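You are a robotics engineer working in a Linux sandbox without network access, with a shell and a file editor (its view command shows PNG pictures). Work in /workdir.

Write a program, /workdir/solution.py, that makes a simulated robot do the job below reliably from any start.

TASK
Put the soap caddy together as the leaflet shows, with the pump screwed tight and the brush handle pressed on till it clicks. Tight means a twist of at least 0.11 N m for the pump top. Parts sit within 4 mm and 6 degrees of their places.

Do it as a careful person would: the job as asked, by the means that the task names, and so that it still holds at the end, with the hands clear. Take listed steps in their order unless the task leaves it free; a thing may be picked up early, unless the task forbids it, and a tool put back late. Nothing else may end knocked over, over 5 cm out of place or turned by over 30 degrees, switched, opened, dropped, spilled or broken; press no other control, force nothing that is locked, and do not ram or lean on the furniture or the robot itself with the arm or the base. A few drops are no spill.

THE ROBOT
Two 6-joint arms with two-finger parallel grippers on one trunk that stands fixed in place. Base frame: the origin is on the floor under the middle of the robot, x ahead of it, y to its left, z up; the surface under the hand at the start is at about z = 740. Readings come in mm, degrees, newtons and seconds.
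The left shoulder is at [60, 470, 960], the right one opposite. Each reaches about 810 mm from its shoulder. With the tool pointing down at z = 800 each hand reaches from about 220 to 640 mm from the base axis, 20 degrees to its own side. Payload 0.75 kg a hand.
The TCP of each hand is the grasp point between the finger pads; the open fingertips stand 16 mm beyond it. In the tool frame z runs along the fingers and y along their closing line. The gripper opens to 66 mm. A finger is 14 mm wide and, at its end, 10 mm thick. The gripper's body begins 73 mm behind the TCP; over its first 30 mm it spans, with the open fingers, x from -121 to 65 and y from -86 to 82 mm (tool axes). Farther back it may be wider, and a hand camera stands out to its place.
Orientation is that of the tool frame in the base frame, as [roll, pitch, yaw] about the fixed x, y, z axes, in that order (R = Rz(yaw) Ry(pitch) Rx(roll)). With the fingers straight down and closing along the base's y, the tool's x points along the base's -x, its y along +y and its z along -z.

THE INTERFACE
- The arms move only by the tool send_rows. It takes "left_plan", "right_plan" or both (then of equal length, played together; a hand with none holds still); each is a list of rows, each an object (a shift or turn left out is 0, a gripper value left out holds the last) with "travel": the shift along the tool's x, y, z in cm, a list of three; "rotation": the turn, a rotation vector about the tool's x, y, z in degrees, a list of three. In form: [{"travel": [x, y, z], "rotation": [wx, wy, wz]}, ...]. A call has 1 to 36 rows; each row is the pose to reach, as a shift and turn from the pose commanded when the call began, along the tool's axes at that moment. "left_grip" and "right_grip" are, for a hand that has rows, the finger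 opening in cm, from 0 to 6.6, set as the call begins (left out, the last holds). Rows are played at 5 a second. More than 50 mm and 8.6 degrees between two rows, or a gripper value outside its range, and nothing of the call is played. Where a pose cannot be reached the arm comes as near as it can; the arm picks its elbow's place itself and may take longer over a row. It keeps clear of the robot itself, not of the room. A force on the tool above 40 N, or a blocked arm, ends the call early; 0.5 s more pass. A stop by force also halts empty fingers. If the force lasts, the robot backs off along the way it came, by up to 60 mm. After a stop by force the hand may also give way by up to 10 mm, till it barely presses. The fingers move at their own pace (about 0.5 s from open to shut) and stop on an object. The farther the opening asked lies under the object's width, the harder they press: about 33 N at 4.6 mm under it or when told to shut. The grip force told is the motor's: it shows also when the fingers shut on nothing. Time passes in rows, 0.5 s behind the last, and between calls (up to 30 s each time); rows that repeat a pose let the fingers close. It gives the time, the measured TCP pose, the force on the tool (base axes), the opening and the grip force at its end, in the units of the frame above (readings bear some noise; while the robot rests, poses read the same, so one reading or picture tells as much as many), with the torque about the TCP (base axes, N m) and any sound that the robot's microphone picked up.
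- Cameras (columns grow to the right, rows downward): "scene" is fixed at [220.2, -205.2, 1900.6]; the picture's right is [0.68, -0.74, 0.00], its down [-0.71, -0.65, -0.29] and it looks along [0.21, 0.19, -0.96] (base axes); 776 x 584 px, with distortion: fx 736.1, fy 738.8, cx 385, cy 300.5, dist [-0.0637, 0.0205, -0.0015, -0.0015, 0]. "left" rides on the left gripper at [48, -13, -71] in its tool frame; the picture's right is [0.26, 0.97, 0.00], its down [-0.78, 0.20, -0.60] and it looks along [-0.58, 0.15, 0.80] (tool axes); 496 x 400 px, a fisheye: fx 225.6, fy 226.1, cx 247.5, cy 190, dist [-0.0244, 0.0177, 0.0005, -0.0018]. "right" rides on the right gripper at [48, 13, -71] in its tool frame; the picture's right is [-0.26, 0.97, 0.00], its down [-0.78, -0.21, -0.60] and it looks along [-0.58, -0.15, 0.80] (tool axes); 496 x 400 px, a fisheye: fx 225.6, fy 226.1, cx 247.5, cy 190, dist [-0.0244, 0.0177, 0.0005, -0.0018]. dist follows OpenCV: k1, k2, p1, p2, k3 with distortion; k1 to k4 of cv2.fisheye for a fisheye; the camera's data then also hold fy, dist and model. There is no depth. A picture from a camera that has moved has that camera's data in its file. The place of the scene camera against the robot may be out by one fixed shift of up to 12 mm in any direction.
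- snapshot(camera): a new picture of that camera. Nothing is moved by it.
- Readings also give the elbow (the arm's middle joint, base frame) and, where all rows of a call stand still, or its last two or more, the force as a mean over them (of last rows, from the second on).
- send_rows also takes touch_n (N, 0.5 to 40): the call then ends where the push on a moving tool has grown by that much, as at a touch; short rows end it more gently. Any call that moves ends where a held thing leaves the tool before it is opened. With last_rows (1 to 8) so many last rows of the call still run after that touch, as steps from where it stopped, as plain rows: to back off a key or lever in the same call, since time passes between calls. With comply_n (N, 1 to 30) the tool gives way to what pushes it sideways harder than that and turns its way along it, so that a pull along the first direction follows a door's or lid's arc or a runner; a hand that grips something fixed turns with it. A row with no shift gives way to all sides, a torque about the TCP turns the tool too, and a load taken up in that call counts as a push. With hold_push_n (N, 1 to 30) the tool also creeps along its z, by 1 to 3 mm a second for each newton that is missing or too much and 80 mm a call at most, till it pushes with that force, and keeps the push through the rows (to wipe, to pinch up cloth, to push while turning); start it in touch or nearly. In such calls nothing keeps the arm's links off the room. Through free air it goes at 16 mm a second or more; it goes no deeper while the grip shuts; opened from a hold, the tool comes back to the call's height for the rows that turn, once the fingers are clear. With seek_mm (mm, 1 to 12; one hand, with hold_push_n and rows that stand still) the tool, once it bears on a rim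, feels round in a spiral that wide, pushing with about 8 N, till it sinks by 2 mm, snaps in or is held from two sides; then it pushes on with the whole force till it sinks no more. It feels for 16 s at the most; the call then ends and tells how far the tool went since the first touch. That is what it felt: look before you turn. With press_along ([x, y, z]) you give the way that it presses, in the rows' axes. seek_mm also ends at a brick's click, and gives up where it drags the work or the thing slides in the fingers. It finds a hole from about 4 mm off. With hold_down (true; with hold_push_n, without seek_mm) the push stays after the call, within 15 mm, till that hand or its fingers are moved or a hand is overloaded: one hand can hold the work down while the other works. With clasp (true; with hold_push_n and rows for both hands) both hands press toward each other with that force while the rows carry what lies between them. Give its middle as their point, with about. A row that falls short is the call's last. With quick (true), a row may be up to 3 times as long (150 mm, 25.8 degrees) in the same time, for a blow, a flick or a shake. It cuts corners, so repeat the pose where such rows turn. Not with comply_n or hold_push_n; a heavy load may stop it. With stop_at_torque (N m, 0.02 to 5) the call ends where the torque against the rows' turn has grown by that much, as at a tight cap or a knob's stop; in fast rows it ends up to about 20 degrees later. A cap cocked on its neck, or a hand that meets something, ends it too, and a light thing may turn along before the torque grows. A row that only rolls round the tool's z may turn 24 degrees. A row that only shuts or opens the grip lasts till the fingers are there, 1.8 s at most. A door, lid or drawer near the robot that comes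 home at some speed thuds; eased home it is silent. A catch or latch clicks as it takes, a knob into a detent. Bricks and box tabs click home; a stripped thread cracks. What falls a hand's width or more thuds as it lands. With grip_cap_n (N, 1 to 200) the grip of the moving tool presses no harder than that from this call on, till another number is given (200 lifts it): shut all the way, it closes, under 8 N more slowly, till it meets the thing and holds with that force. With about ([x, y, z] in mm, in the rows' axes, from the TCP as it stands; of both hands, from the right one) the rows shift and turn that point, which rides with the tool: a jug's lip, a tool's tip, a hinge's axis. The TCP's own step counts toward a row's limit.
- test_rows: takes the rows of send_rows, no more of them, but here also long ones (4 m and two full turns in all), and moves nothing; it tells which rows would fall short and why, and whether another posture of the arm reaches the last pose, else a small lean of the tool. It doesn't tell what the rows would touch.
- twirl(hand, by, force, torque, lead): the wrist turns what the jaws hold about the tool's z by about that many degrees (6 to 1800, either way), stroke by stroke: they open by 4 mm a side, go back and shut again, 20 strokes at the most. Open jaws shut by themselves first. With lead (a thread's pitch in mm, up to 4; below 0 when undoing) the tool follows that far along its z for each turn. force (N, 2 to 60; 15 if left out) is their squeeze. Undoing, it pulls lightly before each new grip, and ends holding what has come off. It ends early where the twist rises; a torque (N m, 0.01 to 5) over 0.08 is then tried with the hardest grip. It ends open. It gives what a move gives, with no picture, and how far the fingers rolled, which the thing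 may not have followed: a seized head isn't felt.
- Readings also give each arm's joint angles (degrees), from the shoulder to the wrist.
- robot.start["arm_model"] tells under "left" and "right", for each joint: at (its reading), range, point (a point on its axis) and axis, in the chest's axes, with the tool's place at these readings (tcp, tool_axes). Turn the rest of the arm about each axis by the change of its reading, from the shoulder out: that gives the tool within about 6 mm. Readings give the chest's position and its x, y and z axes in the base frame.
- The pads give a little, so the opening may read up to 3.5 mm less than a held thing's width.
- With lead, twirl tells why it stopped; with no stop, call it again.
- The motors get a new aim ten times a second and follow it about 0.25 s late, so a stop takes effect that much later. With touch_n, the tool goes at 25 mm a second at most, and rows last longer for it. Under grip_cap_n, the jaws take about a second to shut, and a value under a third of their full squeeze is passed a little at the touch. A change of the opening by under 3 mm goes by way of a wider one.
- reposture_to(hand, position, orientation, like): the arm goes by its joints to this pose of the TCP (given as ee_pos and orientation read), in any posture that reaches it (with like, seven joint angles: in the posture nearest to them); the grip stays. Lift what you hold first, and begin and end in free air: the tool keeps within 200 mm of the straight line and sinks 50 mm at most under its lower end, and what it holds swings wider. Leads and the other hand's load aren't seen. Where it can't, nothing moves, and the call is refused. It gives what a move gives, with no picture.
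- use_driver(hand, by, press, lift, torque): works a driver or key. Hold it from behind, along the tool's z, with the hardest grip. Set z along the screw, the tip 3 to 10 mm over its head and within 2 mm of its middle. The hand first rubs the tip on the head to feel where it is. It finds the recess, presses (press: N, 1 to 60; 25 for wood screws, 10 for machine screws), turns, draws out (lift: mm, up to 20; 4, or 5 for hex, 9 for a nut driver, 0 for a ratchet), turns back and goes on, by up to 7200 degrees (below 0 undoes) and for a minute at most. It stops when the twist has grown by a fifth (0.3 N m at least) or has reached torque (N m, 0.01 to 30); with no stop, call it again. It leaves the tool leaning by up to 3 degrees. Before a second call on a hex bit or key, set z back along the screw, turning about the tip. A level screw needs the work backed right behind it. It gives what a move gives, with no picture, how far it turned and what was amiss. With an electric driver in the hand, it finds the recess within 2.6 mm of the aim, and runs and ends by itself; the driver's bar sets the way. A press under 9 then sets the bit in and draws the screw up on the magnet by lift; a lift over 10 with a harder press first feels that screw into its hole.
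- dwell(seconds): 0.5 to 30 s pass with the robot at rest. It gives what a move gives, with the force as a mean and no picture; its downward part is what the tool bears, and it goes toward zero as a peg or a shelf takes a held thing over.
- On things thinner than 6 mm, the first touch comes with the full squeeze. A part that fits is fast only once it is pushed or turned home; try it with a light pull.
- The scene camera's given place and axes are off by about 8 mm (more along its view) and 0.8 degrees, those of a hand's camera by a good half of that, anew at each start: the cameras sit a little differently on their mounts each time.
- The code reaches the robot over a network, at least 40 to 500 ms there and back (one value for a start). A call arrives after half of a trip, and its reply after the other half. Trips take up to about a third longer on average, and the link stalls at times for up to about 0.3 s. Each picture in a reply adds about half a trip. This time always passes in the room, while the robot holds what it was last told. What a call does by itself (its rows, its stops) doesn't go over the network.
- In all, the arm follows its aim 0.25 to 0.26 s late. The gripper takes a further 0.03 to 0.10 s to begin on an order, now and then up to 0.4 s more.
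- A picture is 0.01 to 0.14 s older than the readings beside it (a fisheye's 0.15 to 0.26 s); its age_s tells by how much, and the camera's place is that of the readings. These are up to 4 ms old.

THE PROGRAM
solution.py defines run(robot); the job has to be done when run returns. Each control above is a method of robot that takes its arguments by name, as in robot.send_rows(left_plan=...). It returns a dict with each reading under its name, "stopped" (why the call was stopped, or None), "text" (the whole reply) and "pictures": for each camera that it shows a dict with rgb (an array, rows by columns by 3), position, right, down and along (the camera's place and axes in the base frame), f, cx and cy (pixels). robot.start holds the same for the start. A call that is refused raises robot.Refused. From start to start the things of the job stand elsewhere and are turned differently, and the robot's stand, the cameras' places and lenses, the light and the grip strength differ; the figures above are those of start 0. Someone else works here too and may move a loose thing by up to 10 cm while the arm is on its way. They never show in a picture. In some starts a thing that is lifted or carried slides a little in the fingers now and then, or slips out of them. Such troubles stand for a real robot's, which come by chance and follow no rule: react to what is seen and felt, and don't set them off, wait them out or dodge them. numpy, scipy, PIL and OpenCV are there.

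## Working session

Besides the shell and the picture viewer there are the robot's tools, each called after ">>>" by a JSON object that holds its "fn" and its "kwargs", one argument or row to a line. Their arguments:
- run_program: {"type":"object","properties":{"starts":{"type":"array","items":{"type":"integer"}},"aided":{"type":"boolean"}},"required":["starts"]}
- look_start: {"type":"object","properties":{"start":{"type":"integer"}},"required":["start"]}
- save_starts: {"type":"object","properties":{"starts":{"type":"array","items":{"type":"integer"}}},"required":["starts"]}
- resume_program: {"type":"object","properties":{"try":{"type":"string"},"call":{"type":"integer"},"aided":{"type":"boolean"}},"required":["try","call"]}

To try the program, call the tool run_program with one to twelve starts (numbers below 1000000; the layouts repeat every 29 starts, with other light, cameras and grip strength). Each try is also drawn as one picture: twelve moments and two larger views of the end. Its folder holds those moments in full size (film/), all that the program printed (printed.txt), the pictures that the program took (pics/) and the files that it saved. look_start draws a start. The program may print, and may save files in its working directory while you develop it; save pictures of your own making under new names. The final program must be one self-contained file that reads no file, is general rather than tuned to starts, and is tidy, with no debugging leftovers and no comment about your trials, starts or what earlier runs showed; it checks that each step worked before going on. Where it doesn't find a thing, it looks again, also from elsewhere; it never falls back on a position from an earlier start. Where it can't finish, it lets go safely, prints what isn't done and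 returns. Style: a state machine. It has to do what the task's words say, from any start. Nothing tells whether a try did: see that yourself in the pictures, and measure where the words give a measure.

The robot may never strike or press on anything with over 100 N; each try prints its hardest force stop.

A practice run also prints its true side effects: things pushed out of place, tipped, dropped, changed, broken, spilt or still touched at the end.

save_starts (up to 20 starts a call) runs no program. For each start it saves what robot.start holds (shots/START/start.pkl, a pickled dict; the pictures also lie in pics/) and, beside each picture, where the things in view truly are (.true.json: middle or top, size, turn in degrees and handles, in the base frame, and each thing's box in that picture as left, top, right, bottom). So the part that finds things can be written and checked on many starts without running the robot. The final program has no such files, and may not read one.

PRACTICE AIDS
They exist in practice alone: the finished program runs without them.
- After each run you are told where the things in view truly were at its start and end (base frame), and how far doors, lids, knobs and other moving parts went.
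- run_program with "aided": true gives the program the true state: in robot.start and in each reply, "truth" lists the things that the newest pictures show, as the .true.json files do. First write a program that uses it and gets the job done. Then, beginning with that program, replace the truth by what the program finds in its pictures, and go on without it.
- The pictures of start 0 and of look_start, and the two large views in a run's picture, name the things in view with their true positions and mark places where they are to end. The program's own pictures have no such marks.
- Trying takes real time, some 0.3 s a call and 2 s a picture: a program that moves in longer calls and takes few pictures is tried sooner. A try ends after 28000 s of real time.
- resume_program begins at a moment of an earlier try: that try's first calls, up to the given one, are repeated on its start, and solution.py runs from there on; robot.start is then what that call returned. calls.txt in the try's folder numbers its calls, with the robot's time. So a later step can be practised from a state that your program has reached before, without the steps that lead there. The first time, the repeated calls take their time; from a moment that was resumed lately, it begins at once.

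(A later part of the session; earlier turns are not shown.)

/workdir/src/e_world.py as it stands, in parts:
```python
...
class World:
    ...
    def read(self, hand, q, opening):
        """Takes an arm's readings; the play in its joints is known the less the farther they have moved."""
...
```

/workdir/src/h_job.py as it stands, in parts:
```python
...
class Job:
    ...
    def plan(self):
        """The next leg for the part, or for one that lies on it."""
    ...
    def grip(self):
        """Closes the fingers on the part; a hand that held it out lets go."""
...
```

```bash
cd /workdir; cat src/g_*.py; cat devlib.py
```

```text
from f_plan import *
# ---------------------------------------------------------------- moving and looking

STIFFNESS = np.array([3.5, 3.8, 3.8, 3.2, 3.8, 0.19])  # of the joints, N m a degree
RUN_UP = np.array([0.5, 0.6, 0.7, 0.7, 0.7, 0.7])
EMPTY = 1.5  # an opening with nothing between the fingers


class Trouble(Exception):
    """Something didn't go as planned."""


def tool_read(reading, hand):
    return pose(reading[f"{hand}_ee_pos"], Rotation.from_euler("xyz", reading[f"{hand}_orientation"], degrees=True).as_matrix())


def joints_read(reading, hand):
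    """An arm's joint angles; the tool's pose tells them more finely than their own reading."""
    q = np.array(reading[f"{hand}_joint angles"])[[0, 1, 3, 4, 5, 6]] * JOINT_SIGN[hand]
    fine = inverse(hand, tool_read(reading, hand), q)
    return fine if fine is not None and np.abs(fine - q).max() < 0.3 else q


def dead_band(hand, q):
    """The middle and the half width of the range in which each joint rests off its command."""
    elbow, wrist, M = arm_links(hand, q)
    out, fore = rot_z(q[0])[:, 0], rot_z(q[0]) @ rot_y(q[1] + q[2]) @ rot_z(q[3])
    upper, lower, tool = (elbow - SHOULDER[hand]) @ out / 300, (wrist - elbow) @ out / 300, M[:3, 2] @ out
    load, weight = 0.6 * upper + 0.4 * lower + 0.1 * tool, np.cross(UP, M[:3, 2])
    middle = np.array([0, 1.55 * load, 0.38 * (lower + 0.25 * tool), 0.6 * weight @ fore[:, 2], 0.23 * weight @ fore[:, 1], 0])
    return middle, np.array([0.17, 0.1 + 0.9 * abs(load), 0.37, 0.2, 0.2, 0.16])


class Friction:
    """Learns by how much an arm's dead bands are shifted and widened, from where its joints come to rest."""

    def __init__(self, hand):
        self.hand = hand
        self.x, self.P = np.r_[np.zeros(6), np.ones(6)], np.diag([0.3] * 6 + [0.2] * 6) ** 2

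    def band(self, q):
        middle, half = dead_band(self.hand, q)
        return middle + self.x[:6], half * self.x[6:]

    def drift(self, sigma):
        self.P[:6, :6] += np.diag(sigma * np.array([0.6, 1, 1, 1, 1, 1])) ** 2

    def learn(self, q, command, way):
        """Takes in a posture that the joints slid into, each in its way (0 for one that didn't)."""
        middle, half = self.band(q)
        slid = way != 0
        H = np.c_[np.eye(6), -np.diag(way * dead_band(self.hand, q)[1])][slid]
        scatter = np.linalg.pinv(jacobian(self.hand, q, forward(self.hand, q)[:3, 3]), 0.01) * ([0.35] * 3 + [0.12] * 3)
        spread = H @ self.P @ H.T + (scatter @ scatter.T + 0.06**2 * np.eye(6))[np.ix_(slid, slid)]
        miss = (q - command - middle + way * half)[slid]
        if slid.any() and np.abs(miss).max() < 1.5:
            gain = self.P @ H.T @ np.linalg.inv(spread)
            self.x, self.P = self.x + gain @ miss, self.P - gain @ H @ self.P


def eased(points, hand, pace):
    """Rows along a path of joint angles: at most pace mm a row, starting and ending gently."""
    points = np.vstack([np.linspace(a, b, 2 + int(np.abs(b - a).max() / 3)) for a, b in zip(points, points[1:])])
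    poses = [forward(hand, q) for q in points]
    steps = [between(a, b) for a, b in zip(poses, poses[1:])]
    length = np.r_[0, np.cumsum([max(norm(d[:3]), 4.2 * norm(d[3:]), 3.5 * np.abs(b - a).max(), 1e-6)
                                 for d, a, b in zip(steps, points, points[1:])])]
    marks = [0.0]
    while marks[-1] < length[-1] - 0.01:
        left = length[-1] - marks[-1]
        marks.append(marks[-1] + min(pace, 6 + marks[-1], 1.0 + 0.5 * left, left))
    return np.column_stack([np.interp(marks[1:] or marks, length, c) for c in points.T])


class Rig:
    """Moves the arms to true poses, leading each joint by its friction, and feeds what is read and seen to the estimate."""

    def __init__(self, robot):
        self.robot, self.world = robot, World(robot.start["pictures"]["scene"])
        self.planner = Planner(self.world)
        self.friction = {hand: Friction(hand) for hand in HANDS}
        self.clicks = 0
        self.take(robot.start)
        self.command = {hand: self.world.q[hand] - dead_band(hand, self.world.q[hand])[0] for hand in HANDS}

    def take(self, reading):
        self.reading = reading
        self.clicks += any(sound in str(reading.get("heard")) for sound in ("snap", "click"))
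        for hand in HANDS:
            self.world.read(hand, joints_read(reading, hand), reading[f"{hand}_gripper_width"])

    def send(self, hand, commands, **options):
        """Plays rows of commanded joint angles."""
        rows = []
        for a, b in zip([self.command[hand], *commands], commands):
            d = between(forward(hand, a), forward(hand, b))
            rows += list(np.linspace(a, b, 2 + int(max(norm(d[:3]) / 48, norm(d[3:]) / 8.3)))[1:])
        for first in range(0, len(rows), 36):
            back = inv(forward(hand, self.command[hand]))
            steps = [back @ forward(hand, q) for q in rows[first:first + 36]]
            plan = [{"travel": (D[:3, 3] / 10).tolist(), "rotation": to_vector(D[:3, :3]).tolist()} for D in steps]
            try:
                self.take(self.robot.send_rows(**{f"{hand}_plan": plan}, **options))
            except self.robot.Refused as refusal:
                raise Trouble(f"the {hand} arm's move was refused: {refusal}") from refusal
            stopped, short = self.reading["stopped"], "out of reach" in self.reading["text"]
            self.command[hand] = rows[first:first + 36][-1]
            if stopped or short or np.abs(self.world.q[hand] - self.command[hand]).max() > 8:
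                self.command[hand] = self.world.q[hand] - (0 if stopped else self.friction[hand].band(self.world.q[hand])[0])
                self.friction[hand].drift(0.5)
                raise Trouble(f"the {hand} arm " + (f"stopped: {stopped}" if stopped else "fell short"))
            if self.world.held(hand) and not self.gripping(hand):
                raise Trouble(f"the {self.world.held(hand)} has left the fingers")

    def play(self, hand, postures, touching=False, pushes=0.0, at_point=FINGERTIP, **options):
        """Goes through postures (true joint angles), one a row. A joint that has hardly to move is left to stick.

        pushes are the newtons with which a point of the tool is to bear down in each row.
        """
        friction, start = self.friction[hand], self.world.q[hand]
        at, way, run, commands = start.copy(), np.zeros(6), np.zeros(6), []
        for true, push in zip(postures, np.broadcast_to(pushes, len(postures))):
            q = true - self.world.joint_error(hand)
            step = q - at
            onward = step * way > 0
            going = onward | (np.abs(step) > 0.12)
            run[going] = (onward * run + np.abs(step))[going]
            way[going], at[going] = np.sign(step)[going], q[going]
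            middle, half = friction.band(q)
            torque = -push * np.degrees(jacobian(hand, true, apply(forward(hand, true), at_point))[2]) / 1000
            commands.append(at - middle + way * half + torque / STIFFNESS)
        self.send(hand, commands, **options)
        friction.drift(np.clip(0.01 * np.abs(at - start).max(), 0.02, 0.25))
        self.note = self.world.q[hand] - at, way * (run > 0.4)  # DEV
        if not touching:
            friction.learn(self.world.q[hand], commands[-1], way * (run > 0.4))

    def posture(self, hand, M):
        q = inverse(hand, M, self.world.joints(hand))
        if q is None or (q < JOINT_MIN - [5, 5, 10, 5, 5, 5]).any() or (q > JOINT_MAX + 5).any():
            raise Trouble(f"the {hand} arm doesn't reach")
        return q

    def line(self, hand, M, pace=12, **options):
        """Moves the tool straight to a pose."""
        start = self.world.where(hand)
        d = between(start, M)
        way = [self.posture(hand, start @ nudge(f * d)) for f in np.linspace(0, 1, 2 + int(norm(d[:3]) / 12))]
        self.play(hand, eased(way, hand, pace), **options)

    def press(self, hand, M, force, point):
        """Takes the tool to a pose where it is in touch, and lets a point of it (in its frame) bear down with a force."""
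        postures = eased([self.world.joints(hand), self.posture(hand, M)], hand, 4)
        pushes = np.r_[np.zeros(len(postures)), np.linspace(0, force, 2 + int(force / 4))[1:], force, force]
        self.play(hand, postures[np.minimum(np.arange(len(pushes)), len(postures) - 1)], True, pushes, point)

    def arrive(self, hand, M, point, along, within, tries=3):
        """Brings the tool to a pose from which it will go along a direction, till a point (in its frame) is within so many mm.

        A joint at rest jumps when it breaks free, so all of them take a short run-up, as much along that direction as may be.
        """
        q = self.posture(hand, M)
        J = jacobian(hand, q, apply(M, point))
        sideways = I3 - np.outer(along, along)
        ahead = np.linalg.pinv(J, 0.01) @ np.r_[6 * along, 0, 0, 0]
        runs = [np.where(np.abs(ahead) > 0.2, np.sign(ahead), signs) * np.maximum(np.abs(ahead), RUN_UP)
                for signs in itertools.product(SIDES, repeat=6)]
        run = min(runs, key=lambda r: norm(sideways @ J[:3] @ r) - 0.5 * along @ J[:3] @ r)
        for _ in range(tries):
            now = self.world.where(hand)
            miss = apply(now, point) - apply(M, point)
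            if norm(sideways @ miss) < within and abs(miss @ along) < 1 + within and norm(between(now, M)[3:]) < 0.3 + 0.2 * within:
                return
            start = eased([self.world.joints(hand), q - run], hand, 10)
            self.play(hand, np.r_[start[:max(1, len(start) - 3)], [q - f * run for f in (1, 1, 0.6, 0.3, 0.13, 0.04, 0)]])
            print("    arrive", apply(self.world.where(hand), point) - apply(M, point), self.note[0] * 10)  # DEV

    def travel(self, hand, q, opening=None):
        """Takes an arm to a posture by a clear way; the other arm makes room if it has to."""
        if q is None:
            raise Trouble(f"the {hand} arm doesn't reach")
        way = self.planner.route(hand, q, opening)
        if way is None and not self.parked(other(hand)) and not self.world.held(other(hand)):
            self.travel(other(hand), PARK[other(hand)])
            way = self.planner.route(hand, q, opening)
        if way is None:
            raise Trouble(f"the {hand} arm has no clear way")
        self.play(hand, eased([self.world.joints(hand), *way], hand, 30), **({} if opening is None else {f"{hand}_grip": opening / 10}))

    def gripping(self, hand):
        return self.world.opening[hand] > EMPTY

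    def parked(self, hand):
        return np.abs(self.world.joints(hand) - PARK[hand]).max() < 5

    def park(self, *hands):
        for hand in hands:
            if not self.parked(hand) and not self.world.held(hand):
                self.travel(hand, PARK[hand])

    def withdraw(self, hand, opening, distance=STANDOFF):
        """Opens the fingers and draws them straight back, as far as the arm goes."""
        self.relax(hand)
        self.fingers(hand, opening)
        ends = (backed(self.world.where(hand), f * distance) for f in (1, 0.75, 0.5, 0.25, 0))
        self.line(hand, next((M for M in ends if strain(inverse(hand, M)) < np.inf), self.world.where(hand)), 8)

    def relax(self, hand):
        """Lets an arm stop pushing."""
        self.play(hand, np.array([self.world.joints(hand)]), touching=True)

    def fingers(self, hand, opening, **options):
        self.send(hand, [self.command[hand]], **{f"{hand}_grip": float(opening) / 10}, **options)
        return self.world.opening[hand]

    def views(self, *cameras):
        pictures = [self.robot.snapshot(camera=camera)["pictures"][camera] for camera in cameras]
        return [self.world.view(camera, cam) for camera, cam in zip(cameras, pictures)]

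    def observe(self, views, *names):
        """Refines the estimate with pictures and gives the parts that were seen.

        A named part that should show but doesn't fit is searched for; if that fails, it is lost.
        """
        world = self.world
        seen = {name for view in views for name in world.look(view, names)}
        for name in names:
            if name not in seen and any(world.shows(view, name) for view in views):
                if not world.regain(views, name):
                    world.lost.append(name)
                    raise Trouble(f"the {name} isn't where it should be")
                seen.add(name)
        return seen

    def look(self, cameras, *names):
        return self.observe(self.views(*cameras), *names)

    def look_around(self, name, M, shun):
        """Pictures of a part at a pose by the free hands, from postures unlike those in shun, to which they are added."""
        middle, cameras, keep_off = apply(M, SHAPES[name].middle), [], [(SHAPES[name], M)]
        for hand in sorted(HANDS, key=lambda hand: norm(SHOULDER[hand] - middle)):
            q = None if self.world.held(hand) else self.planner.viewpoint(hand, keep_off[-1:], middle, keep_off, shun)
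            if q is not None and (not cameras or self.planner.route(hand, q, WIDE)):
                self.travel(hand, q, WIDE)
                cameras.append(hand)
                shun.append(q)
            if hand in cameras or self.world.held(hand):
                keep_off = self.planner.moving(hand, self.world.joints(hand)) + keep_off
        return self.views(*cameras)

# ======== development harness
import pickle as _pickle, time as _time, os as _os, io as _io, json as _json, traceback as _tb
np.set_printoptions(precision=1,suppress=True,linewidth=200)
_NAME={'bamboo grid':'grid','brush handle':'handle','brush head':'head','caddy frame':'frame','cloth rail':'rail','drip dish':'dish','parts stand':'stand','pump top':'pump','soap bottle':'bottle','bamboo partition':'partition'}
class _P(_pickle.Pickler):
    def persistent_id(s,o):
        if isinstance(o,type) and globals().get(o.__name__) is o and o.__name__!='Rotation': return o.__name__
        if isinstance(o,Recorder): return '_robot'
class _U(_pickle.Unpickler):
    def persistent_load(s,n): return globals().get(n)
def _dump(o): f=_io.BytesIO(); _P(f).dump(o); return f.getvalue()
def _undump(b): return _U(_io.BytesIO(b)).load()
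def _light(r):
    r=dict(r); r['pictures']={c:{k:v for k,v in p.items() if k!='rgb'} for c,p in r.get('pictures',{}).items()}; return r
class Recorder:
    def __init__(s,robot):
        s._r=robot; s.start=robot.start; s.Refused=robot.Refused; s.log=[]; s.n=0; s.truth={}; s.spent={}
    def __getattr__(s,name):
        f=getattr(s._r,name)
        def g(**k):
            s.n+=1
            t=_time.time()
            try: r=f(**k); s.spent[name]=s.spent.get(name,0)+_time.time()-t
            except s.Refused as e:
                s.log.append(dict(n=s.n,name=name,k=k,r=None,err=str(e))); raise
            s.log.append(dict(n=s.n,name=name,k=k,r=_light(r)))
            if name=='snapshot': s.rgb=r['pictures'][k['camera']]['rgb']
            return r
        return g
def _hook(job):
    look=World.look; W=job.world
    def l(self,view,first=()):
        before=_dump(self); t=_time.time(); seen=look(self,view,first); e=next(e for e in _robot.log[::-1] if e['name']=='snapshot' and e['k']['camera']==view.camera)
        e.update(before=before,after=_dump(self),first=first,notes=self.notes)
        _say(f'   look {e["n"]} {view.camera} {_time.time()-t:.1f}s '+' '.join(n.replace('partition ','p') for n in self.notes)); return seen
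    World.look=l
def _say(*a):
    with open('trace.txt','a') as f: __builtins_print(*a,file=f)
import builtins as _b
__builtins_print=_b.print
def print(*a):
    _say(*a)
    if not str(a[0]).startswith(' '): __builtins_print(*a)
def run(robot):
    global _robot
    _robot=Recorder(robot); cfg=_json.load(open('/workdir/dev.json')); t0=_time.time(); _os.makedirs('ck',exist_ok=True)
    if cfg.get('resume'):
        job,state,_robot.n=_undump(open(cfg['resume'],'rb').read()); state=cfg.get('state') or state; job.rig.take(robot.start)
    else: job,state=Job(_robot),cfg.get('state','survey')
    job.todo=cfg.get('todo',job.todo)
    if cfg.get('skip'): job.todo=[n for n in job.todo if n not in cfg['skip']]
    _hook(job)
    def wrap(name):
        f=getattr(Job,name)
        def g(self):
            self.rig.reading=_light(self.rig.reading); self.planner.note=self.world.last=None
            open(f'ck/{_robot.n:03d}_{name}.pkl','wb').write(_dump((self,name,_robot.n)))
            _say(f'{_robot.n} {name} {self.name} t={self.rig.reading["time_s"]:.0f} real={_time.time()-t0:.0f}'+(f' {self.plan.hand} cost {self.plan.cost:.1f} z {self.plan.grip.tool[:3,2]} at {self.plan.grip.tool[:3,3]} to {self.plan.place.holder}' if name=='approach' else ''))
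            if [name,self.todo[0] if self.todo else None]==cfg.get('until'): return None
            return f(self)
        g.__name__=name; setattr(Job,name,g)
    for n in STATES: wrap(n)
    try: job.run(globals()[state](job) if state.startswith('exp') else getattr(job,state))
    except Exception: __builtins_print(_tb.format_exc()[-300:]); _say(_tb.format_exc())
    finally: job.rig.reading=_light(job.rig.reading); job.planner.note=job.world.last=None; open(f'ck/{_robot.n:03d}_zend.pkl','wb').write(_dump((job,'choose',_robot.n))); _pickle.dump(dict(start=_light(robot.start),log=_robot.log),open('log.pkl','wb')); __builtins_print('calls',_robot.n,'real',round(_time.time()-t0),{k:round(v) for k,v in _robot.spent.items()},_time.strftime('%X'))
STATES=[n for n,f in vars(Job).items() if callable(f) and f.__code__.co_argcount==1 and f.__code__.co_firstlineno>=Job.survey.__code__.co_firstlineno and n not in('first_roll','take_collar')]
```

```bash
cd /workdir; cat src/h_*.py
```

```text
from g_arm import *
# ---------------------------------------------------------------- the job

TABLE_SPOTS = [np.array([x, y]) for x in (330, 510, 690) for y in (-340, -170, 0, 170, 340)]
LEAFLET_SPOTS = [np.array([x, y]) for x in (700, 820) for y in (-160, -40, 80, 200)]
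WORKSPACE = np.array([220.0, -430, TABLE]), np.array([780.0, 430, TABLE + 150])
CALIBRATION = ((400, 190, 960, -35, 0), (420, 90, 930, 25, -20), (400, 170, 920, -90, 15))  # x, y, z, yaw, lean
COLLAR_GRIP, OVER_NOZZLE, PITCH, PUMP_HOME = 76.0, 47.0, 3.0, 41.0
SCREW_PUSH, TIGHT_READING, DRAG_PUSH = 21.0, 0.15, 8.0
MOST_TROUBLES, MOST_LEGS, MOST_STROKES = 24, 10, 20


class Stuck(Exception):
    """No way is left to go on with the job."""


class Job:
    """The state machine. Each state is a method that gives the next state, or None at the end.

    survey, calibrate: find the parts and the errors of the arms
    choose:            take up the next step of the leaflet once the last one is seen to be done
    approach, grip, lift, carry, watch, insert, release, check: move one part (drag and put_back are side ways)
    wind, stroke, face: screw the pump tight
    recover, seek:     get the hands free after trouble and find what was lost
    inspect, finish:   look the caddy over, clear the hands and tell what isn't done
    """

    def __init__(self, robot):
        self.rig = Rig(robot)
        self.world, self.planner = self.rig.world, self.rig.planner
        self.todo, self.failed, self.legs = list(PLACES), [], dict.fromkeys(SHAPES, 0)
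        self.name = self.leg = self.origin = self.first_sight = None
        self.troubles = self.clicks = self.strokes = self.tight_strokes = self.inspections = 0

    def run(self, state):
        while state:
            try:
                state = state()
            except Trouble as trouble:
                print(f"In {state.__name__}: {trouble}"[:160])
                self.troubles += 1
                state = self.recover if self.troubles < MOST_TROUBLES else self.finish
            except Stuck as reason:
                print(f"Giving up: {reason}")
                state = self.finish

    # -- helpers

    @property
    def hand(self):
        return self.leg.hand

    def grip_pose(self):
        """Where the tool is to grip the part."""
        return self.world.where(self.name) @ self.leg.grip.tool

    def held_grip(self):
        """The grip as it has turned out."""
        return self.leg.grip._replace(tool=inv(self.world.where(self.name)) @ self.world.where(self.hand))

    def goal(self):
        """Where the part is to end; a round one may stay turned as it is."""
        goal = self.planner.goal(self.leg.place)
        if self.leg.place.turns == ROUND:
            return goal @ pose(R=rot_z(heading(goal[:3, :3].T @ self.world.where(self.name)[:3, 0])))
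        return goal

    def over(self, goal, height):
        """The tool's pose that holds the part so high over a goal."""
        return shifted(goal, height * UP) @ self.held_grip().tool

    def height(self):
        """How high the part is over its goal."""
        return between(self.goal(), self.world.where(self.name))[2]

    def sense(self):
        """Looks at the part and at what takes it, which may have shifted in its own guides."""
        holder = self.leg.place.holder
        if holder is None:
            return self.rig.look([self.hand], self.name)
        if holder in PLACES:
            self.world.loosen(holder, np.array([1, 1, 0.1, 0.3, 0.3, 0.3]) * PLACES[holder].play / 4)
        return self.rig.look((self.hand, other(self.hand)), holder, self.name)

    def review(self, scene):
        """Follows the things on the table that the scene camera doesn't see in their places any more."""
        world = self.world
        for name in world.known():
            if world.holder[name] is None and name != "leaflet" and world.shows(scene, name):
                share = world.fit(scene, name)[0]
                print("   review", name, round(share, 2)) if share < 0.7 else None  # DEV
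                if share < GOOD_FIT and world.find(scene, name, [apply(world.where(name), SHAPES[name].middle)[:2]], 130, 0.8):
                    print(f"The {name} has moved.")

    def plan(self):
        """The next leg for the part, or for one that lies on it."""
        world, planner, name = self.world, self.planner, self.name
        toll = 3 + 2 * self.legs[name]
        if world.holder[name] in HANDS:
            moves = Moves(planner, name, self.failed)
            return (moves.best(toll) if name == self.todo[0] else moves.detour()) or moves.aside()
        above = [(SHAPES[name], shifted(world.where(name), 10 * UP))]
        for n in self.todo[1:]:
            if world.holder[n] is None and world.where(n)[2, 3] > world.where(name)[2, 3] + 4 \
                    and clearance(above, [(SHAPES[n], world.where(n))], 3) < 3:
                self.name = n
                return Moves(planner, n, self.failed).detour()
        leg = Moves(planner, name, self.failed).best(toll)
        if name == PARTITIONS[0] and all(world.holder[n] == "stand" for n in PARTITIONS):
            world.swap(*PARTITIONS)
            swapped = Moves(planner, name, self.failed).best(toll)
            if swapped and (not leg or swapped.cost < leg.cost):
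                return swapped
            world.swap(*PARTITIONS)
        return leg

    # -- states: finding the parts

    def survey(self):
        rig, world = self.rig, self.world
        for hand in HANDS:
            rig.play(hand, eased([world.joints(hand), PARK[hand]], hand, 30), **{f"{hand}_grip": WIDE / 10})
        scene, = rig.views("scene")
        world.find(scene, "leaflet", LEAFLET_SPOTS, 75, 0.8)
        for name in RESTS:
            if name not in ("leaflet", *PARTITIONS) and not world.find(scene, name, TABLE_SPOTS, 95, 0.72):
                world.lost.append(name)
        self.first_sight = scene, world.parts()
        corners = np.vstack([self.planner.area * 0.2 + 0.8 * self.planner.area.mean(0)]
                            + [apply(M, shape.corners)[:, :2] for shape, M in world.parts(["leaflet"])])
        self.planner.area = np.array([corners.min(0), corners.max(0)])
        return self.calibrate

    def calibrate(self):
        """Shows each hand's camera the table from a few sides, which tells how its arm's readings are off."""
        rig, world = self.rig, self.world
        for hand, side in zip(HANDS, (1, -1)):
            mounted = False
            for x, y, z, yaw, lean in CALIBRATION:
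                rig.travel(hand, inverse(hand, pose((x, side * y, z), rot_z(side * yaw) @ rot_y(lean) @ DOWN)))
                view, = rig.views(hand)
                mounted = mounted or world.find_fingers(view)
                rig.observe([view])
            rig.park(hand)
        return self.choose

    def seek(self):
        """Searches for a lost part from above, and then with the hands' cameras around the likeliest spots."""
        rig, world = self.rig, self.world
        self.name = name = world.lost[0]
        rig.park(*HANDS)
        scene, = rig.views("scene")
        self.review(scene)
        guesses, shun = [], []
        if name in world.base:
            guesses.append(world.where(name))
            scene.discount(*self.first_sight)
        guesses = world.hunt([scene], name, *WORKSPACE, 5)[:2] + guesses
        if world.find(scene, name, TABLE_SPOTS, 95):
            guesses.insert(0, world.where(name))
            world.lost.insert(0, name)
        for M in 2 * distinct(name, guesses, 4):
            views = rig.look_around(name, M, shun)
            rig.observe(views)
            if world.search_around([scene] + views, name, M):
                return self.choose
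        raise Stuck(f"the {name} isn't to be found")

    # -- states: moving a part

    def choose(self):
        world, planner = self.world, self.planner
        if world.lost:
            return self.seek
        if not self.todo:
            return self.inspect
        held = world.held("left") or world.held("right")
        self.name, self.leg = held or self.todo[0], None
        if not held and planner.seated(self.name):
            planner.settle(self.name)
            if self.name == "pump":
                return self.wind
            self.todo.pop(0)
            return self.choose
        if not held:
            self.review(*self.rig.views("scene"))
        self.leg = self.plan()
        self.legs[self.name] += 1
        if not self.leg or self.legs[self.name] > MOST_LEGS:
            raise Stuck(f"no way is left to move the {self.name}")
        return self.carry if held else self.approach

    def approach(self):
        """Brings the hand before the part, looking at it from above, from the standoff and from close by."""
        rig, world, name, hand, grip = self.rig, self.world, self.name, self.hand, self.leg.grip
        planned = world.where(name)
        world.loosen(name, [1.5, 1.5, 0.3, 0.3, 0.3, 1])
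        for distance, height in ((STANDOFF, 60), (STANDOFF, 0), (sunk(name, grip) + 8, 0)):
            M = backed(self.grip_pose(), distance)
            q = inverse(hand, M)
            if height:
                q = None if q is None or world.holder[name] in HANDS else self.planner.raised(hand, q, height)
                if q is None or clearance(arm_things(hand, q, WIDE)[:3], self.planner.obstacles(), 10) < 10:
                    continue
                rig.travel(hand, q, WIDE)
            elif distance == STANDOFF:
                rig.travel(hand, q, grip.opening)
            else:
                rig.line(hand, M)
            rig.look([hand], name)
            if unlike(name, planned, world.where(name)) > 15:
                print(f"The {name} has moved.")
                return self.choose
        return self.grip

    def grip(self):
        """Closes the fingers on the part; a hand that held it out lets go."""
        rig, world, name, hand, grip = self.rig, self.world, self.name, self.hand, self.leg.grip
        M, holder = self.grip_pose(), world.holder[name]
        rig.arrive(hand, backed(M, sunk(name, grip) + 4), FINGERTIP, M[:3, 2], 1.0)
        over_table = apply(M, finger_shape(grip.opening).corners)[:, 2].min() - TABLE
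        rig.line(hand, shifted(M, -(over_table + 1.5) * UP) if over_table < 3 else M, 6, touching=True)
        if grip.width == 0:
            return self.drag
        width = rig.fingers(hand, 0)
        print("  width", width, "of", grip.width, between(M, world.where(hand)))  # DEV
        if not max(EMPTY, grip.width - 5) < width < grip.width + 3:
            raise Trouble(f"the fingers missed the {name}")
        off = apply(inv(M), apply(world.where(hand), FINGERTIP))[1] * M[:3, 1]
        self.origin, self.clicks = shifted(world.where(name), off), rig.clicks
        world.put(name, self.origin, hand, [1.5, 0.7, 1.5, 1.5, 2, 1.5])
        rig.friction[hand].drift(0.15)
        if holder in HANDS:
            rig.withdraw(holder, min(WIDE, world.opening[holder] + 13))
            self.origin = None
        elif holder == "stand":
            world.loosen(holder, [2, 2, 0.3, 0.3, 0.3, 2])
        return self.lift

    def drag(self):
        """Slides the part over the table under the fingertips."""
        rig, world, name, hand = self.rig, self.world, self.name, self.hand
        start, end = world.where(hand), self.over(self.leg.place.seat, 0)
        rig.press(hand, shifted(start, -UP), DRAG_PUSH, FINGERTIP)
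        rig.line(hand, end, 6, touching=True, pushes=DRAG_PUSH)
        world.put(name, self.leg.place.seat, None, [15, 15, 0.2, 0.2, 0.2, 8])
        rig.withdraw(hand, self.leg.grip.opening)
        return self.check

    def lift(self):
        """Lifts the part clear and looks how it hangs in the fingers."""
        rig, world, name, hand = self.rig, self.world, self.name, self.hand
        if self.origin is not None:
            rig.line(hand, shifted(world.where(hand), self.planner.rise(name) * UP), 8)
        rig.look([hand], name)
        grip = self.held_grip()
        print("  slid", between(inv(self.leg.grip.tool), inv(grip.tool)), "sunk", sunk(name, grip), sunk(name, self.leg.grip))  # DEV
        if self.origin is not None and sunk(name, grip) < min(8, sunk(name, self.leg.grip) - 4):
            print(f"The {name} has slid to the fingertips.")
            return self.put_back
        return self.choose if norm(between(self.leg.grip.tool, grip.tool)) > 7 else self.carry

    def put_back(self):
        self.rig.line(self.hand, self.over(self.origin, 0), 6, touching=True)
        self.leg = self.leg._replace(place=Place(None, self.origin))
        return self.release

    def carry(self):
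        rig, place, hand = self.rig, self.leg.place, self.hand
        q = inverse(hand, self.over(self.planner.goal(place), 0 if self.leg.then else place.entry + HOVER))
        rig.travel(hand, q if q is None or self.leg.then else self.planner.raised(hand, q, 25))
        self.world.loosen(self.name, [2, 0.3, 3, 0.5, 2, 0.5])
        if self.leg.then:
            rig.look([hand], self.name)
            self.leg = self.leg.then
            return self.approach
        return self.watch if place.holder else self.insert

    def watch(self):
        """The free hand takes a place from which it sees the part go in."""
        world, place, hand, watcher = self.world, self.leg.place, self.hand, other(self.hand)
        goal = self.planner.goal(place)
        poses = [self.over(goal, h) for h in (*place.gates, 0, place.entry + HOVER)] + [backed(self.over(goal, 0), STANDOFF)]
        postures = [q for q in (inverse(hand, M) for M in poses) if q is not None] + [world.joints(hand)]
        keep_off = [thing for q in postures for thing in arm_things(hand, q, self.leg.grip.opening)[:3]]
        keep_off.append((SHAPES[self.name], world.where(self.name)))
        subjects = [(SHAPES[self.name], shifted(goal, (place.gates[-1] + 4) * UP)), (SHAPES[place.holder], world.where(place.holder))]
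        shun = []
        for _ in range(3):
            q = self.planner.viewpoint(watcher, subjects, goal[:3, 3] + place.entry * UP, keep_off, shun)
            if q is None or self.planner.route(watcher, q, WIDE):
                break
            shun.append(q)
        self.rig.travel(watcher, PARK[watcher] if q is None or len(shun) == 3 else q, WIDE)
        return self.insert

    def insert(self):
        """Lines the part up over each of its guides and lowers it; where it catches, it is lifted and lined up anew."""
        rig, world, name, hand, place = self.rig, self.world, self.name, self.hand, self.leg.place
        self.sense()
        rig.travel(hand, inverse(hand, self.over(self.planner.goal(place), place.entry + HOVER - 4)))
        for gate in place.gates:
            for _ in range(4):
                foot = apply(inv(self.held_grip().tool), (place.entry - gate) * UP)
                rig.arrive(hand, self.over(self.goal(), gate + 5), foot, -UP, 1.5, 1)
                if name not in self.sense():
                    raise Trouble(f"the {name} isn't to be seen")
                print("  hover", self.planner.miss(name), np.sqrt(np.diag(world.doubt(name, (0, 0, 0), place.holder))))  # DEV
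                rig.arrive(hand, self.over(self.goal(), gate + 3), foot, -UP, 0.6, 4)
                print("  settled", self.planner.miss(name))  # DEV
                rig.line(hand, self.over(self.goal(), gate - 7), 3, touching=True)
                print("  entered", self.planner.miss(name))  # DEV
                if self.height() < gate - 2:
                    break
                world.loosen(name, [0.5, 0.3, 0.5, 0.5, 1.5, 0.5])
            else:
                raise Trouble(f"the {name} doesn't go in")
        rig.line(hand, self.over(self.goal(), 0), 6, touching=True)
        return self.press

    def press(self):
        """Presses the part home. The handle has to click, and then it sets the brush in the middle of its cell."""
        rig, world, name, hand, place = self.rig, self.world, self.name, self.hand, self.leg.place
        for push in (place.push, place.push + 7):
            rig.press(hand, shifted(world.where(hand), -UP), push, inv(self.held_grip().tool)[:3, 3])
            if place.holder is None:
                return self.release
            world.loosen(name, [0.5, 0.3, 0.5, 0.5, 1, 0.5])
            self.sense()
            print("  pressed", self.planner.miss(name), rig.reading[hand + "_wrist_force"], rig.clicks)  # DEV
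            if name == "handle" and rig.clicks > self.clicks:
                off = (self.planner.goal(PLACES["head"]) - world.where(name))[:3, 3] * [1, 1, 0]
                if norm(off) > 1.5:
                    rig.line(hand, shifted(world.where(hand), off + UP), 2, touching=True)
                world.put("head", world.where(name) @ inv(place.seat), "frame", [1, 1, 1, 1, 1, 1])
                return self.release
            if self.planner.seated(name) and (name != "handle" or push > place.push):
                return self.release
        raise Trouble(f"the {name} doesn't go home")

    def release(self):
        self.rig.relax(self.hand)
        self.world.put(self.name, self.world.where(self.name), self.leg.place.holder, [1, 1, 0.7, 1, 1, 1])
        self.rig.withdraw(self.hand, self.leg.grip.opening)
        return self.check

    def check(self):
        self.sense()
        print("  placed", self.name, self.planner.miss(self.name))  # DEV
        return self.choose

    # -- states: screwing the pump on

    def over_collar(self, hand, height, roll):
        """The posture with the tool upright, so high over where it grips the pump's collar, and the wrist at that roll."""
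        q = inverse(hand, pose(apply(self.world.where("pump"), (COLLAR_GRIP + height) * UP), DOWN))
        return None if q is None else np.r_[q[:5], roll]

    def first_roll(self):
        """The roll that has the nozzle between the fingers, with the wrist wound back."""
        tool = forward(self.hand, self.over_collar(self.hand, 0, 0))
        return np.clip(heading(tool[:3, :3].T @ self.world.where("pump")[:3, 1]) % 180 - 180, -155, -25)

    def take_collar(self):
        rig, hand, roll = self.rig, self.hand, self.first_roll()
        way = [self.world.joints(hand)] + [self.over_collar(hand, h, roll) for h in (OVER_NOZZLE, OVER_NOZZLE / 2, 0)]
        if any(q is None for q in way):
            raise Trouble(f"the {hand} arm doesn't reach the pump")
        rig.play(hand, eased(way, hand, 34), **{f"{hand}_grip": self.leg.grip.opening / 10})
        rig.arrive(hand, forward(hand, way[-1]), np.zeros(3), -UP, 2.0)
        if abs(rig.fingers(hand, 0) - self.leg.grip.width) > 4:
            raise Trouble("the fingers missed the pump's collar")

    def leave_collar(self, turned, sunk):
        world = self.world
        world.put("pump", world.where("pump") @ pose(-sunk * UP, rot_z(-turned)), "bottle", [0.5, 0.5, 1.5, 0.5, 0.5, 6])
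        world.loosen("bottle", [1, 1, 0.1, 0.1, 0.1, 0.1])
        self.rig.withdraw(self.hand, self.leg.grip.opening, OVER_NOZZLE)
        self.rig.look([self.hand], "pump")

    def wind(self):
        """Brings the hand that suits best over the pump."""
        cost, hand = min((strain(self.over_collar(hand, OVER_NOZZLE, 0)), hand) for hand in HANDS)
        if cost == np.inf:
            raise Stuck("no hand gets over the pump")
        self.leg = Leg(cost, hand, Grip(I4, 29.0, 48.0, 0), PLACES["pump"])
        self.rig.park(other(hand))
        self.rig.travel(hand, self.over_collar(hand, OVER_NOZZLE, self.first_roll()), WIDE)
        self.rig.look([hand], "pump")
        return self.stroke if self.tight_strokes < 2 else self.face

    def stroke(self):
        """Half a turn of the pump. The hand bears down, so that the bottle stands still till the thread is tight."""
        rig, world, hand = self.rig, self.world, self.hand
        self.strokes += 1
        if self.strokes > MOST_STROKES:
            raise Stuck("the pump doesn't get tight")
        self.take_collar()
        start, twists = world.joints(hand), []
        down = (rig.posture(hand, shifted(world.where(hand), -PITCH / 2 * UP)) - start) * [1, 1, 1, 1, 1, 0]
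        for rows in np.array_split(np.linspace(0, 1, 24), 3):
            rig.play(hand, start + rows[:, None] * (down + [0, 0, 0, 0, 0, 180]), True, SCREW_PUSH * np.minimum(0.4 + 10 * rows, 1), np.zeros(3))
            twists.append(rig.reading[f"{hand}_moment"][2])
        stiff = np.mean(twists[1:]) > TIGHT_READING
        self.leave_collar(180, 0 if stiff else PITCH / 2)
        height = between(world.where("bottle"), world.where("pump"))[2]
        print("  twists", twists, rig.reading[hand + "_wrist_force"], between(world.where("bottle"), world.where("pump")))  # DEV
        if height < PUMP_HOME:
            self.tight_strokes += 1 if stiff else 0.4
        return self.stroke if self.tight_strokes < 2 else self.face

    def face(self):
        """Turns the bottle by its pump till the nozzle points to the front, and sets it in the middle of its cell."""
        rig, world, hand = self.rig, self.world, self.hand
        for _ in range(6):
            goal = self.planner.goal(PLACES["bottle"])
            turn = (heading(world.where("pump")[:3, 0]) - heading(goal[:3, 0]) + 20) % 360 - 20
            off = (goal - world.where("bottle"))[:3, 3] * [1, 1, 0]
            print("  face", turn, off)  # DEV
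            if abs(turn) < 3 and norm(off) < 1.5:
                break
            self.take_collar()
            turn = min(turn, 160 - world.joints(hand)[5])
            end = rig.posture(hand, shifted(world.where(hand), off))
            rig.play(hand, eased([world.joints(hand), end + [0, 0, 0, 0, 0, turn]], hand, 34), True)
            world.put("bottle", shifted(world.where("bottle"), off), "frame", [1, 1, 0.3, 0.3, 0.3, 1])
            self.leave_collar(turn, 0)
        self.todo.remove("pump")
        return self.choose

    # -- states: trouble and the end

    def let_go(self, hand):
        """Sets down what a hand holds: on a free spot if there is a way to one, else where it is."""
        rig, world, name = self.rig, self.world, self.world.held(hand)
        leg = Moves(self.planner, name, []).aside()
        try:
            if leg:
                rig.travel(hand, inverse(hand, shifted(leg.place.seat, RISE * UP) @ leg.grip.tool))
            drop = next((d for d in range(250) if clearance([(SHAPES[name], shifted(world.where(name), -d * UP))], self.planner.obstacles(), 1) < 1), 0)
            rig.line(hand, shifted(world.where(hand), -(drop + 1) * UP), 6, touching=True)
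        finally:
            world.lose(name)
            rig.withdraw(hand, min(WIDE, world.opening[hand] + 13))

    def recover(self):
        """Gets the hands clear of whatever they met; a part that has left the fingers is lost."""
        rig, world = self.rig, self.world
        self.failed += [self.leg] if self.leg else []
        for hand in HANDS:
            name = world.held(hand)
            if name and rig.gripping(hand) and name not in world.lost:
                if name == "handle" and rig.clicks > self.clicks:
                    return self.release
                self.rise_clear(hand, name)
            elif name and world.opening[hand] > EMPTY:
                self.let_go(hand)
            elif name or self.leg and hand == self.hand and not rig.parked(hand):
                if name:
                    world.lose(name)
                rig.withdraw(hand, max(self.leg.grip.opening, world.opening[hand]), 40)
        return self.choose

    def rise_clear(self, hand, name):
        """Lifts a held part out of what it touches, and looks at it."""
        rig, world = self.rig, self.world
        if clearance([(SHAPES[name], world.where(name))], self.planner.obstacles(), 8) < 8:
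            rig.line(hand, forward(hand, self.planner.raised(hand, world.joints(hand), self.planner.rise(name))), 6, touching=True)
        world.loosen(name, [2, 0.5, 2, 1.5, 3, 1.5])
        rig.look([hand], name)

    def inspect(self):
        """Looks the caddy over; what isn't in its place is done again."""
        rig, world = self.rig, self.world
        self.inspections += 1
        shown = [name for name in PLACES if name not in ("grid", "head")]
        for name in shown:
            world.loosen(name, [0.7, 0.7, 0.3, 0.5, 0.5, 0.5])
        rig.observe(rig.look_around("bottle", world.where("bottle"), []), *shown)
        self.todo = [name for name in PLACES if not self.planner.seated(name)]
        print("  inspect", {n: self.planner.miss(n) for n in PLACES})  # DEV
        return self.choose if self.todo and self.inspections < 3 else self.finish

    def finish(self):
        for hand in HANDS:
            try:
                if self.world.held(hand):
                    self.let_go(hand)
                self.rig.park(hand)
            except Trouble as trouble:
                print(f"In finish: {trouble}")
        print(f"Not done: {', '.join(self.todo)}." if self.todo else "The soap caddy is together.")


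def run(robot):
    job = Job(robot)
    job.run(job.survey)
```

```bash
cd /workdir; python - <<'E'
s=open('devlib.py').read()
s=s.replace("f' {self.plan.hand} cost {self.plan.cost:.1f} z {self.plan.grip.tool[:3,2]} at {self.plan.grip.tool[:3,3]} to {self.plan.place.holder}'","f' {self.leg.hand} cost {self.leg.cost:.1f} z {self.leg.grip.tool[:3,2]} at {self.leg.grip.tool[:3,3]} w {self.leg.grip.width} to {self.leg.place.holder} {bool(self.leg.then)}'")
open('devlib.py','w').write(s)
E
echo '{}' > dev.json; ./mk.sh devlib.py; python -m pyflakes solution.py 2>&1 | head; cat tp.py; cat dv.py; cat rd.py; cat st.py; cat ov.py; cat ov2.py
```

```text
python3.13: No module named pyflakes
from dv import *
LEAF={0:(703,81),1:(615,170),2:(696,145),3:(685,103),4:(690,150),5:(710,92),6:(743,102),7:(701,55),8:(720,100),9:(666,63),10:(709,-39),11:(687,8),12:(731,44),13:(692,-81),14:(707,-65),15:(629,-57),16:(656,3),17:(679,-13),18:(705,50),19:(684,7),20:(739,141),21:(757,-138),22:(653,82),23:(657,2),24:(641,161),25:(608,95),26:(661,94),27:(705,-2),28:(716,36)}
def world(s,rng):
    d=start(s); w=World(d['pictures']['scene'])
    for h in HANDS: w.read(h,PARK[h],66)
    T=things(s)+(things(s+29) if s<11 else []); P=[t for t in T if NAME[t['name']]=='partition']
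    w.put('leaflet',pose((*LEAF[s],740),rot_z(-90)),None,[1]*6)
    for t in T:
        n=NAME[t['name']]
        if n=='partition': continue
        M=resting(n,RESTS[n][0][rng.integers(len(RESTS[n][0]))],np.array(t['centre'][:2]),t['yaw'] if n!='pump' else rng.uniform(0,360))
        if n=='pump' and t['centre'][2]>762: M[2,3]+=8
        w.put(n,M,None,[1]*6)
    if 'stand' not in w.base:
        c=np.mean([t['centre'] for t in P],0)[:2]; R=rot_z(P[0]['yaw']); w.put('stand',pose((*(c+27.5*R[:2,0]),740),R),None,[1]*6)
    for i,sl in enumerate(STAND_SLOTS): w.put(f'partition {i+1}',w.where('stand')@sl,'stand',[1]*6)
    return w
def desc(p,w,n):
    if p is None: return 'NONE'
    M=w.where(n)@p.grip.tool
    return ('H' if p.then else 'D' if p.grip.width==0 else 'T' if p.place.holder is None else '')+f'{p.hand[0]}{p.cost:.1f}/{angle_of(M[:3,2],-UP):.0f}'
def setup(s):
    rng=np.random.default_rng(s); w=world(s,rng); pl=Planner(w)
    c=np.vstack([apply(M,sh.corners)[:,:2] for sh,M in w.parts(['leaflet'])]); pl.area=np.array([c.min(0),c.max(0)]); return rng,w,pl
if __name__=='__main__':
  for s in map(int,sys.argv[1:]):
    rng,w,pl=setup(s); o=[]; t=time.time()
    miss=[n for n in SHAPES if n not in w.base]
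    if w.where('pump')[2,3]>770: keep=w.where('pump'); del w.base['pump']
    for n,place in PLACES.items():
        if n not in w.base:
            if n=='pump': w.put(n,resting(n,RESTS[n][0][0],keep[:2,3],rng.uniform(0,360)),None,[1]*6)
            else: o.append(n+' ?'); continue
        if place.holder not in w.base: continue
        p=Moves(pl,n,[]).best(3); o.append(f'{n[:4]} {desc(p,w,n)}')
        if p and not p.then and p.place.holder is None: w.put(n,p.place.seat,None,[1]*6); o[-1]+=' '+desc(Moves(pl,n,[]).best(5),w,n)
        w.put(n,pl.goal(place),place.holder,[1]*6)
    print(s,' | '.join(o),f'{time.time()-t:.0f}s',miss or '',flush=True)
import sys,pickle,json,time
sys.path.insert(0,'/workdir/src')
from b_shape import *
np.set_printoptions(precision=2,suppress=True,linewidth=200)
NAME={'bamboo grid':'grid','brush handle':'handle','brush head':'head','caddy frame':'frame','cloth rail':'rail','drip dish':'dish','parts stand':'stand','pump top':'pump','soap bottle':'bottle','bamboo partition':'partition'}
def campose(p): return pose(p['position'],Rotation.from_matrix(np.array([p['right'],p['down'],p['along']]).T).as_matrix())
def things(s):
    seen={}
    for c in ['scene','left','right']:
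        for t in json.load(open(f'/workdir/shots/{s}/pics/000_{c}.true.json'))['things']:
            if t['name'] in NAME and 'size' in t: seen[(t['name'],tuple(t['centre']))]=t
    return list(seen.values())
def start(s): return pickle.load(open(f'/workdir/shots/{s}/start.pkl','rb'))
from h_job import *
def read_q(r,h):
    q=np.array(r[h+'_joint angles'])[[0,1,3,4,5,6]]*JOINT_SIGN[h]
    p=inverse(h,pose(r[h+'_ee_pos'],Rotation.from_euler('xyz',r[h+'_orientation'],degrees=True).as_matrix()),q)
    return p if p is not None and np.abs(p-q).max()<.5 else q
def feed(w,r):
    for h in HANDS: w.read(h,read_q(r,h),r[h+'_gripper_width'])
def overlay(w,view,names,f=2,crop=None):
    im=cv2.resize(view.cam['rgb'][...,::-1],None,fx=f,fy=f,interpolation=cv2.INTER_CUBIC)
    for n in names:
        e=w.edges(view,n,w.x,3)
        if not e.count: continue
        ok=e.support(np.zeros(6),.6).max(-1)>.25
        for u,m,k in zip((e.uv+.5)*f-.5,e.normal,ok):
            t=np.array([m[1],-m[0]])*1.5; cv2.line(im,tuple(np.round((u-t)*16).astype(int)),tuple(np.round((u+t)*16).astype(int)),(255,255,0) if k else (255,0,255),1,cv2.LINE_AA,4)
    if crop is not None: im=im[int(crop[1]*f):int(crop[3]*f),int(crop[0]*f):int(crop[2]*f)]
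    return im
def tile(ims,nc,out='v/a.png'):
    H=max(i.shape[0] for i in ims); W=max(i.shape[1] for i in ims)
    ims=[cv2.copyMakeBorder(i,0,H-i.shape[0],0,W-i.shape[1],cv2.BORDER_CONSTANT) for i in ims]
    while len(ims)%nc: ims.append(ims[0]*0)
    cv2.imwrite('/workdir/'+out,np.vstack([np.hstack(ims[i:i+nc]) for i in range(0,len(ims),nc)]))
def load(run): return pickle.load(open(f'/workdir/runs/{run}/log.pkl','rb'))
Plan=Leg
def rp(r,h): return pose(r[h+'_ee_pos'],Rotation.from_euler('xyz',r[h+'_orientation'],degrees=True).as_matrix())
SPOTS=[np.array([x,y]) for x in(330,510,690) for y in(-340,-170,0,170,340)]
def truth_err(w,truth):
    o={}
    for t in truth or []:
        n=NAME.get(t['name'])
        if n=='partition' and 'size' in t:
            c=[m for m in('partition 1','partition 2') if m in w.base]
            if c: n=min(c,key=lambda m:norm(apply(w.where(m),SHAPES[m].middle)-t['centre']))
        if n in w.base and 'size' in t: o[n]=apply(w.where(n),SHAPES[n].middle)-t['centre']
    return o
import io
class _U(pickle.Unpickler):
    def persistent_load(s,n): return globals().get(n)
def undump(b):
    o=_U(io.BytesIO(b)).load()
    for w in (o,getattr(o[0],'world',None) if isinstance(o,tuple) else None):
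        if isinstance(w,World) and not hasattr(w,'lost'): w.lost=[]
    return o
def ck(run,n):
    import glob
    f=sorted(glob.glob(f'/workdir/runs/{run}/ck/{n}*'))[-1]
    return undump(open(f,'rb').read())[0]
def picfile(run,L,n):
    import glob
    ns=[e['n'] for e in L if e['name']=='snapshot']; k=ns.index(n)-len(ns)
    return [f for f in sorted(glob.glob(f'/workdir/runs/{run}/pics/*.png')) if '/000_' not in f][k]
def viewof(run,L,n,when='after'):
    e=[e for e in L if e['n']==n][0]; c=e['k']['camera']; cam=dict(e['r']['pictures'][c]); cam['rgb']=cv2.imread(picfile(run,L,n))[...,::-1].copy()
    w=undump(e[when]); return w,w.view(c,cam)
# usage: rd.py run hand from to : readings
from dv import *
R=sys.argv[1]; h=sys.argv[2]; L=load(R)['log']
np.set_printoptions(precision=1)
for e in L:
    if not int(sys.argv[3])<=e['n']<=int(sys.argv[4]) or e['r'] is None: continue
    r=e['r']
    if e['name']!='snapshot':
        rows=e['k'].get(h+'_plan',[])
        print(e['n'],e['name'][:5],len(rows),np.r_[np.array(rows[-1]['travel'])*10,rows[-1]['rotation']] if rows else '',{k:v for k,v in e['k'].items() if 'plan' not in k} or '',r[h+'_ee_pos'],r[h+'_orientation'],'F',r[h+'_wrist_force'],'q',joints_read(r,h),r[h+'_gripper_width'],r['stopped'] or '', [l for l in r['text'].split('\n') if ':' not in l or 'sound' in l or 'heard' in l] or '')
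    else:
        t={NAME[t['name']]:t['centre'] for t in r.get('truth',[]) if t['name'] in NAME and 'centre' in t}
        print(e['n'],e['k']['camera'],{k:t[k] for k in sys.argv[5:] if k in t}, {k:v for k,v in truth_err(undump(e['after']),r.get('truth')).items() if k in sys.argv[5:]} if 'after' in e else '')
# usage: st.py runs... : share of the moved part and of its holder per state
import sys,re,collections
HOLD={'grid':'dish','frame':'dish','p1':'frame','p2':'frame','bottle':'frame','pump':'bottle','head':'frame','handle':'head','rail':'dish'}
D=collections.defaultdict(list)
for r in sys.argv[1:]:
    st=None
    for l in open(r+'/trace.txt'):
        l=l.replace('partition ','p'); w=l.split()
        if not w: continue
        if w[0].isdigit(): st,n,k=w[1],w[2],0
        elif w[0]=='look' and n in HOLD:
            d=dict(re.findall(r'(\w+) (\d\.\d\d|-)',' '.join(w[4:]))); k+=1
            f=lambda x:d.get(x,'-').replace('0.','')
            D[n,st,k].append(f(n)+('/'+f(HOLD[n]) if st in('insert','check') else ''))
for k in sorted(D,key=lambda k:(list(HOLD).index(k[0]),k[1],k[2])):
    if k[2]<=6: print(*k,' '.join(D[k]))
# usage: ov.py run ncol scale n n n ... : overlays after each look
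from dv import *
R=sys.argv[1]; nc=int(sys.argv[2]); f=float(sys.argv[3]); L=load(R)['log']; ims=[]
for a in sys.argv[4:]:
    when='before' if a.endswith('b') else 'after'; n=int(a.rstrip('br'))
    w,v=viewof(R,L,n,when)
    im=overlay(w,v,[] if a.endswith('r') else [m for m in w.base if m!='leaflet'],f)
    cv2.putText(im,a,(5,20),0,.7,(255,255,255),2); ims.append(im)
tile(ims,nc)
# usage: ov2.py ncol scale run:n ... 
from dv import *
nc=int(sys.argv[1]); f=float(sys.argv[2]); ims=[]; LL={}
for a in sys.argv[3:]:
    R,b=a.split(':'); L=LL.setdefault(R,None) or load(R)['log']; LL[R]=L
    w,v=viewof(R,L,int(b.rstrip('br')),'before' if b.endswith('b') else 'after')
    im=overlay(w,v,[] if b.endswith('r') else [m for m in w.known() if m!='leaflet'],f)
    cv2.putText(im,a,(5,20),0,.6,(255,255,255),2); ims.append(im)
tile(ims,nc)
```

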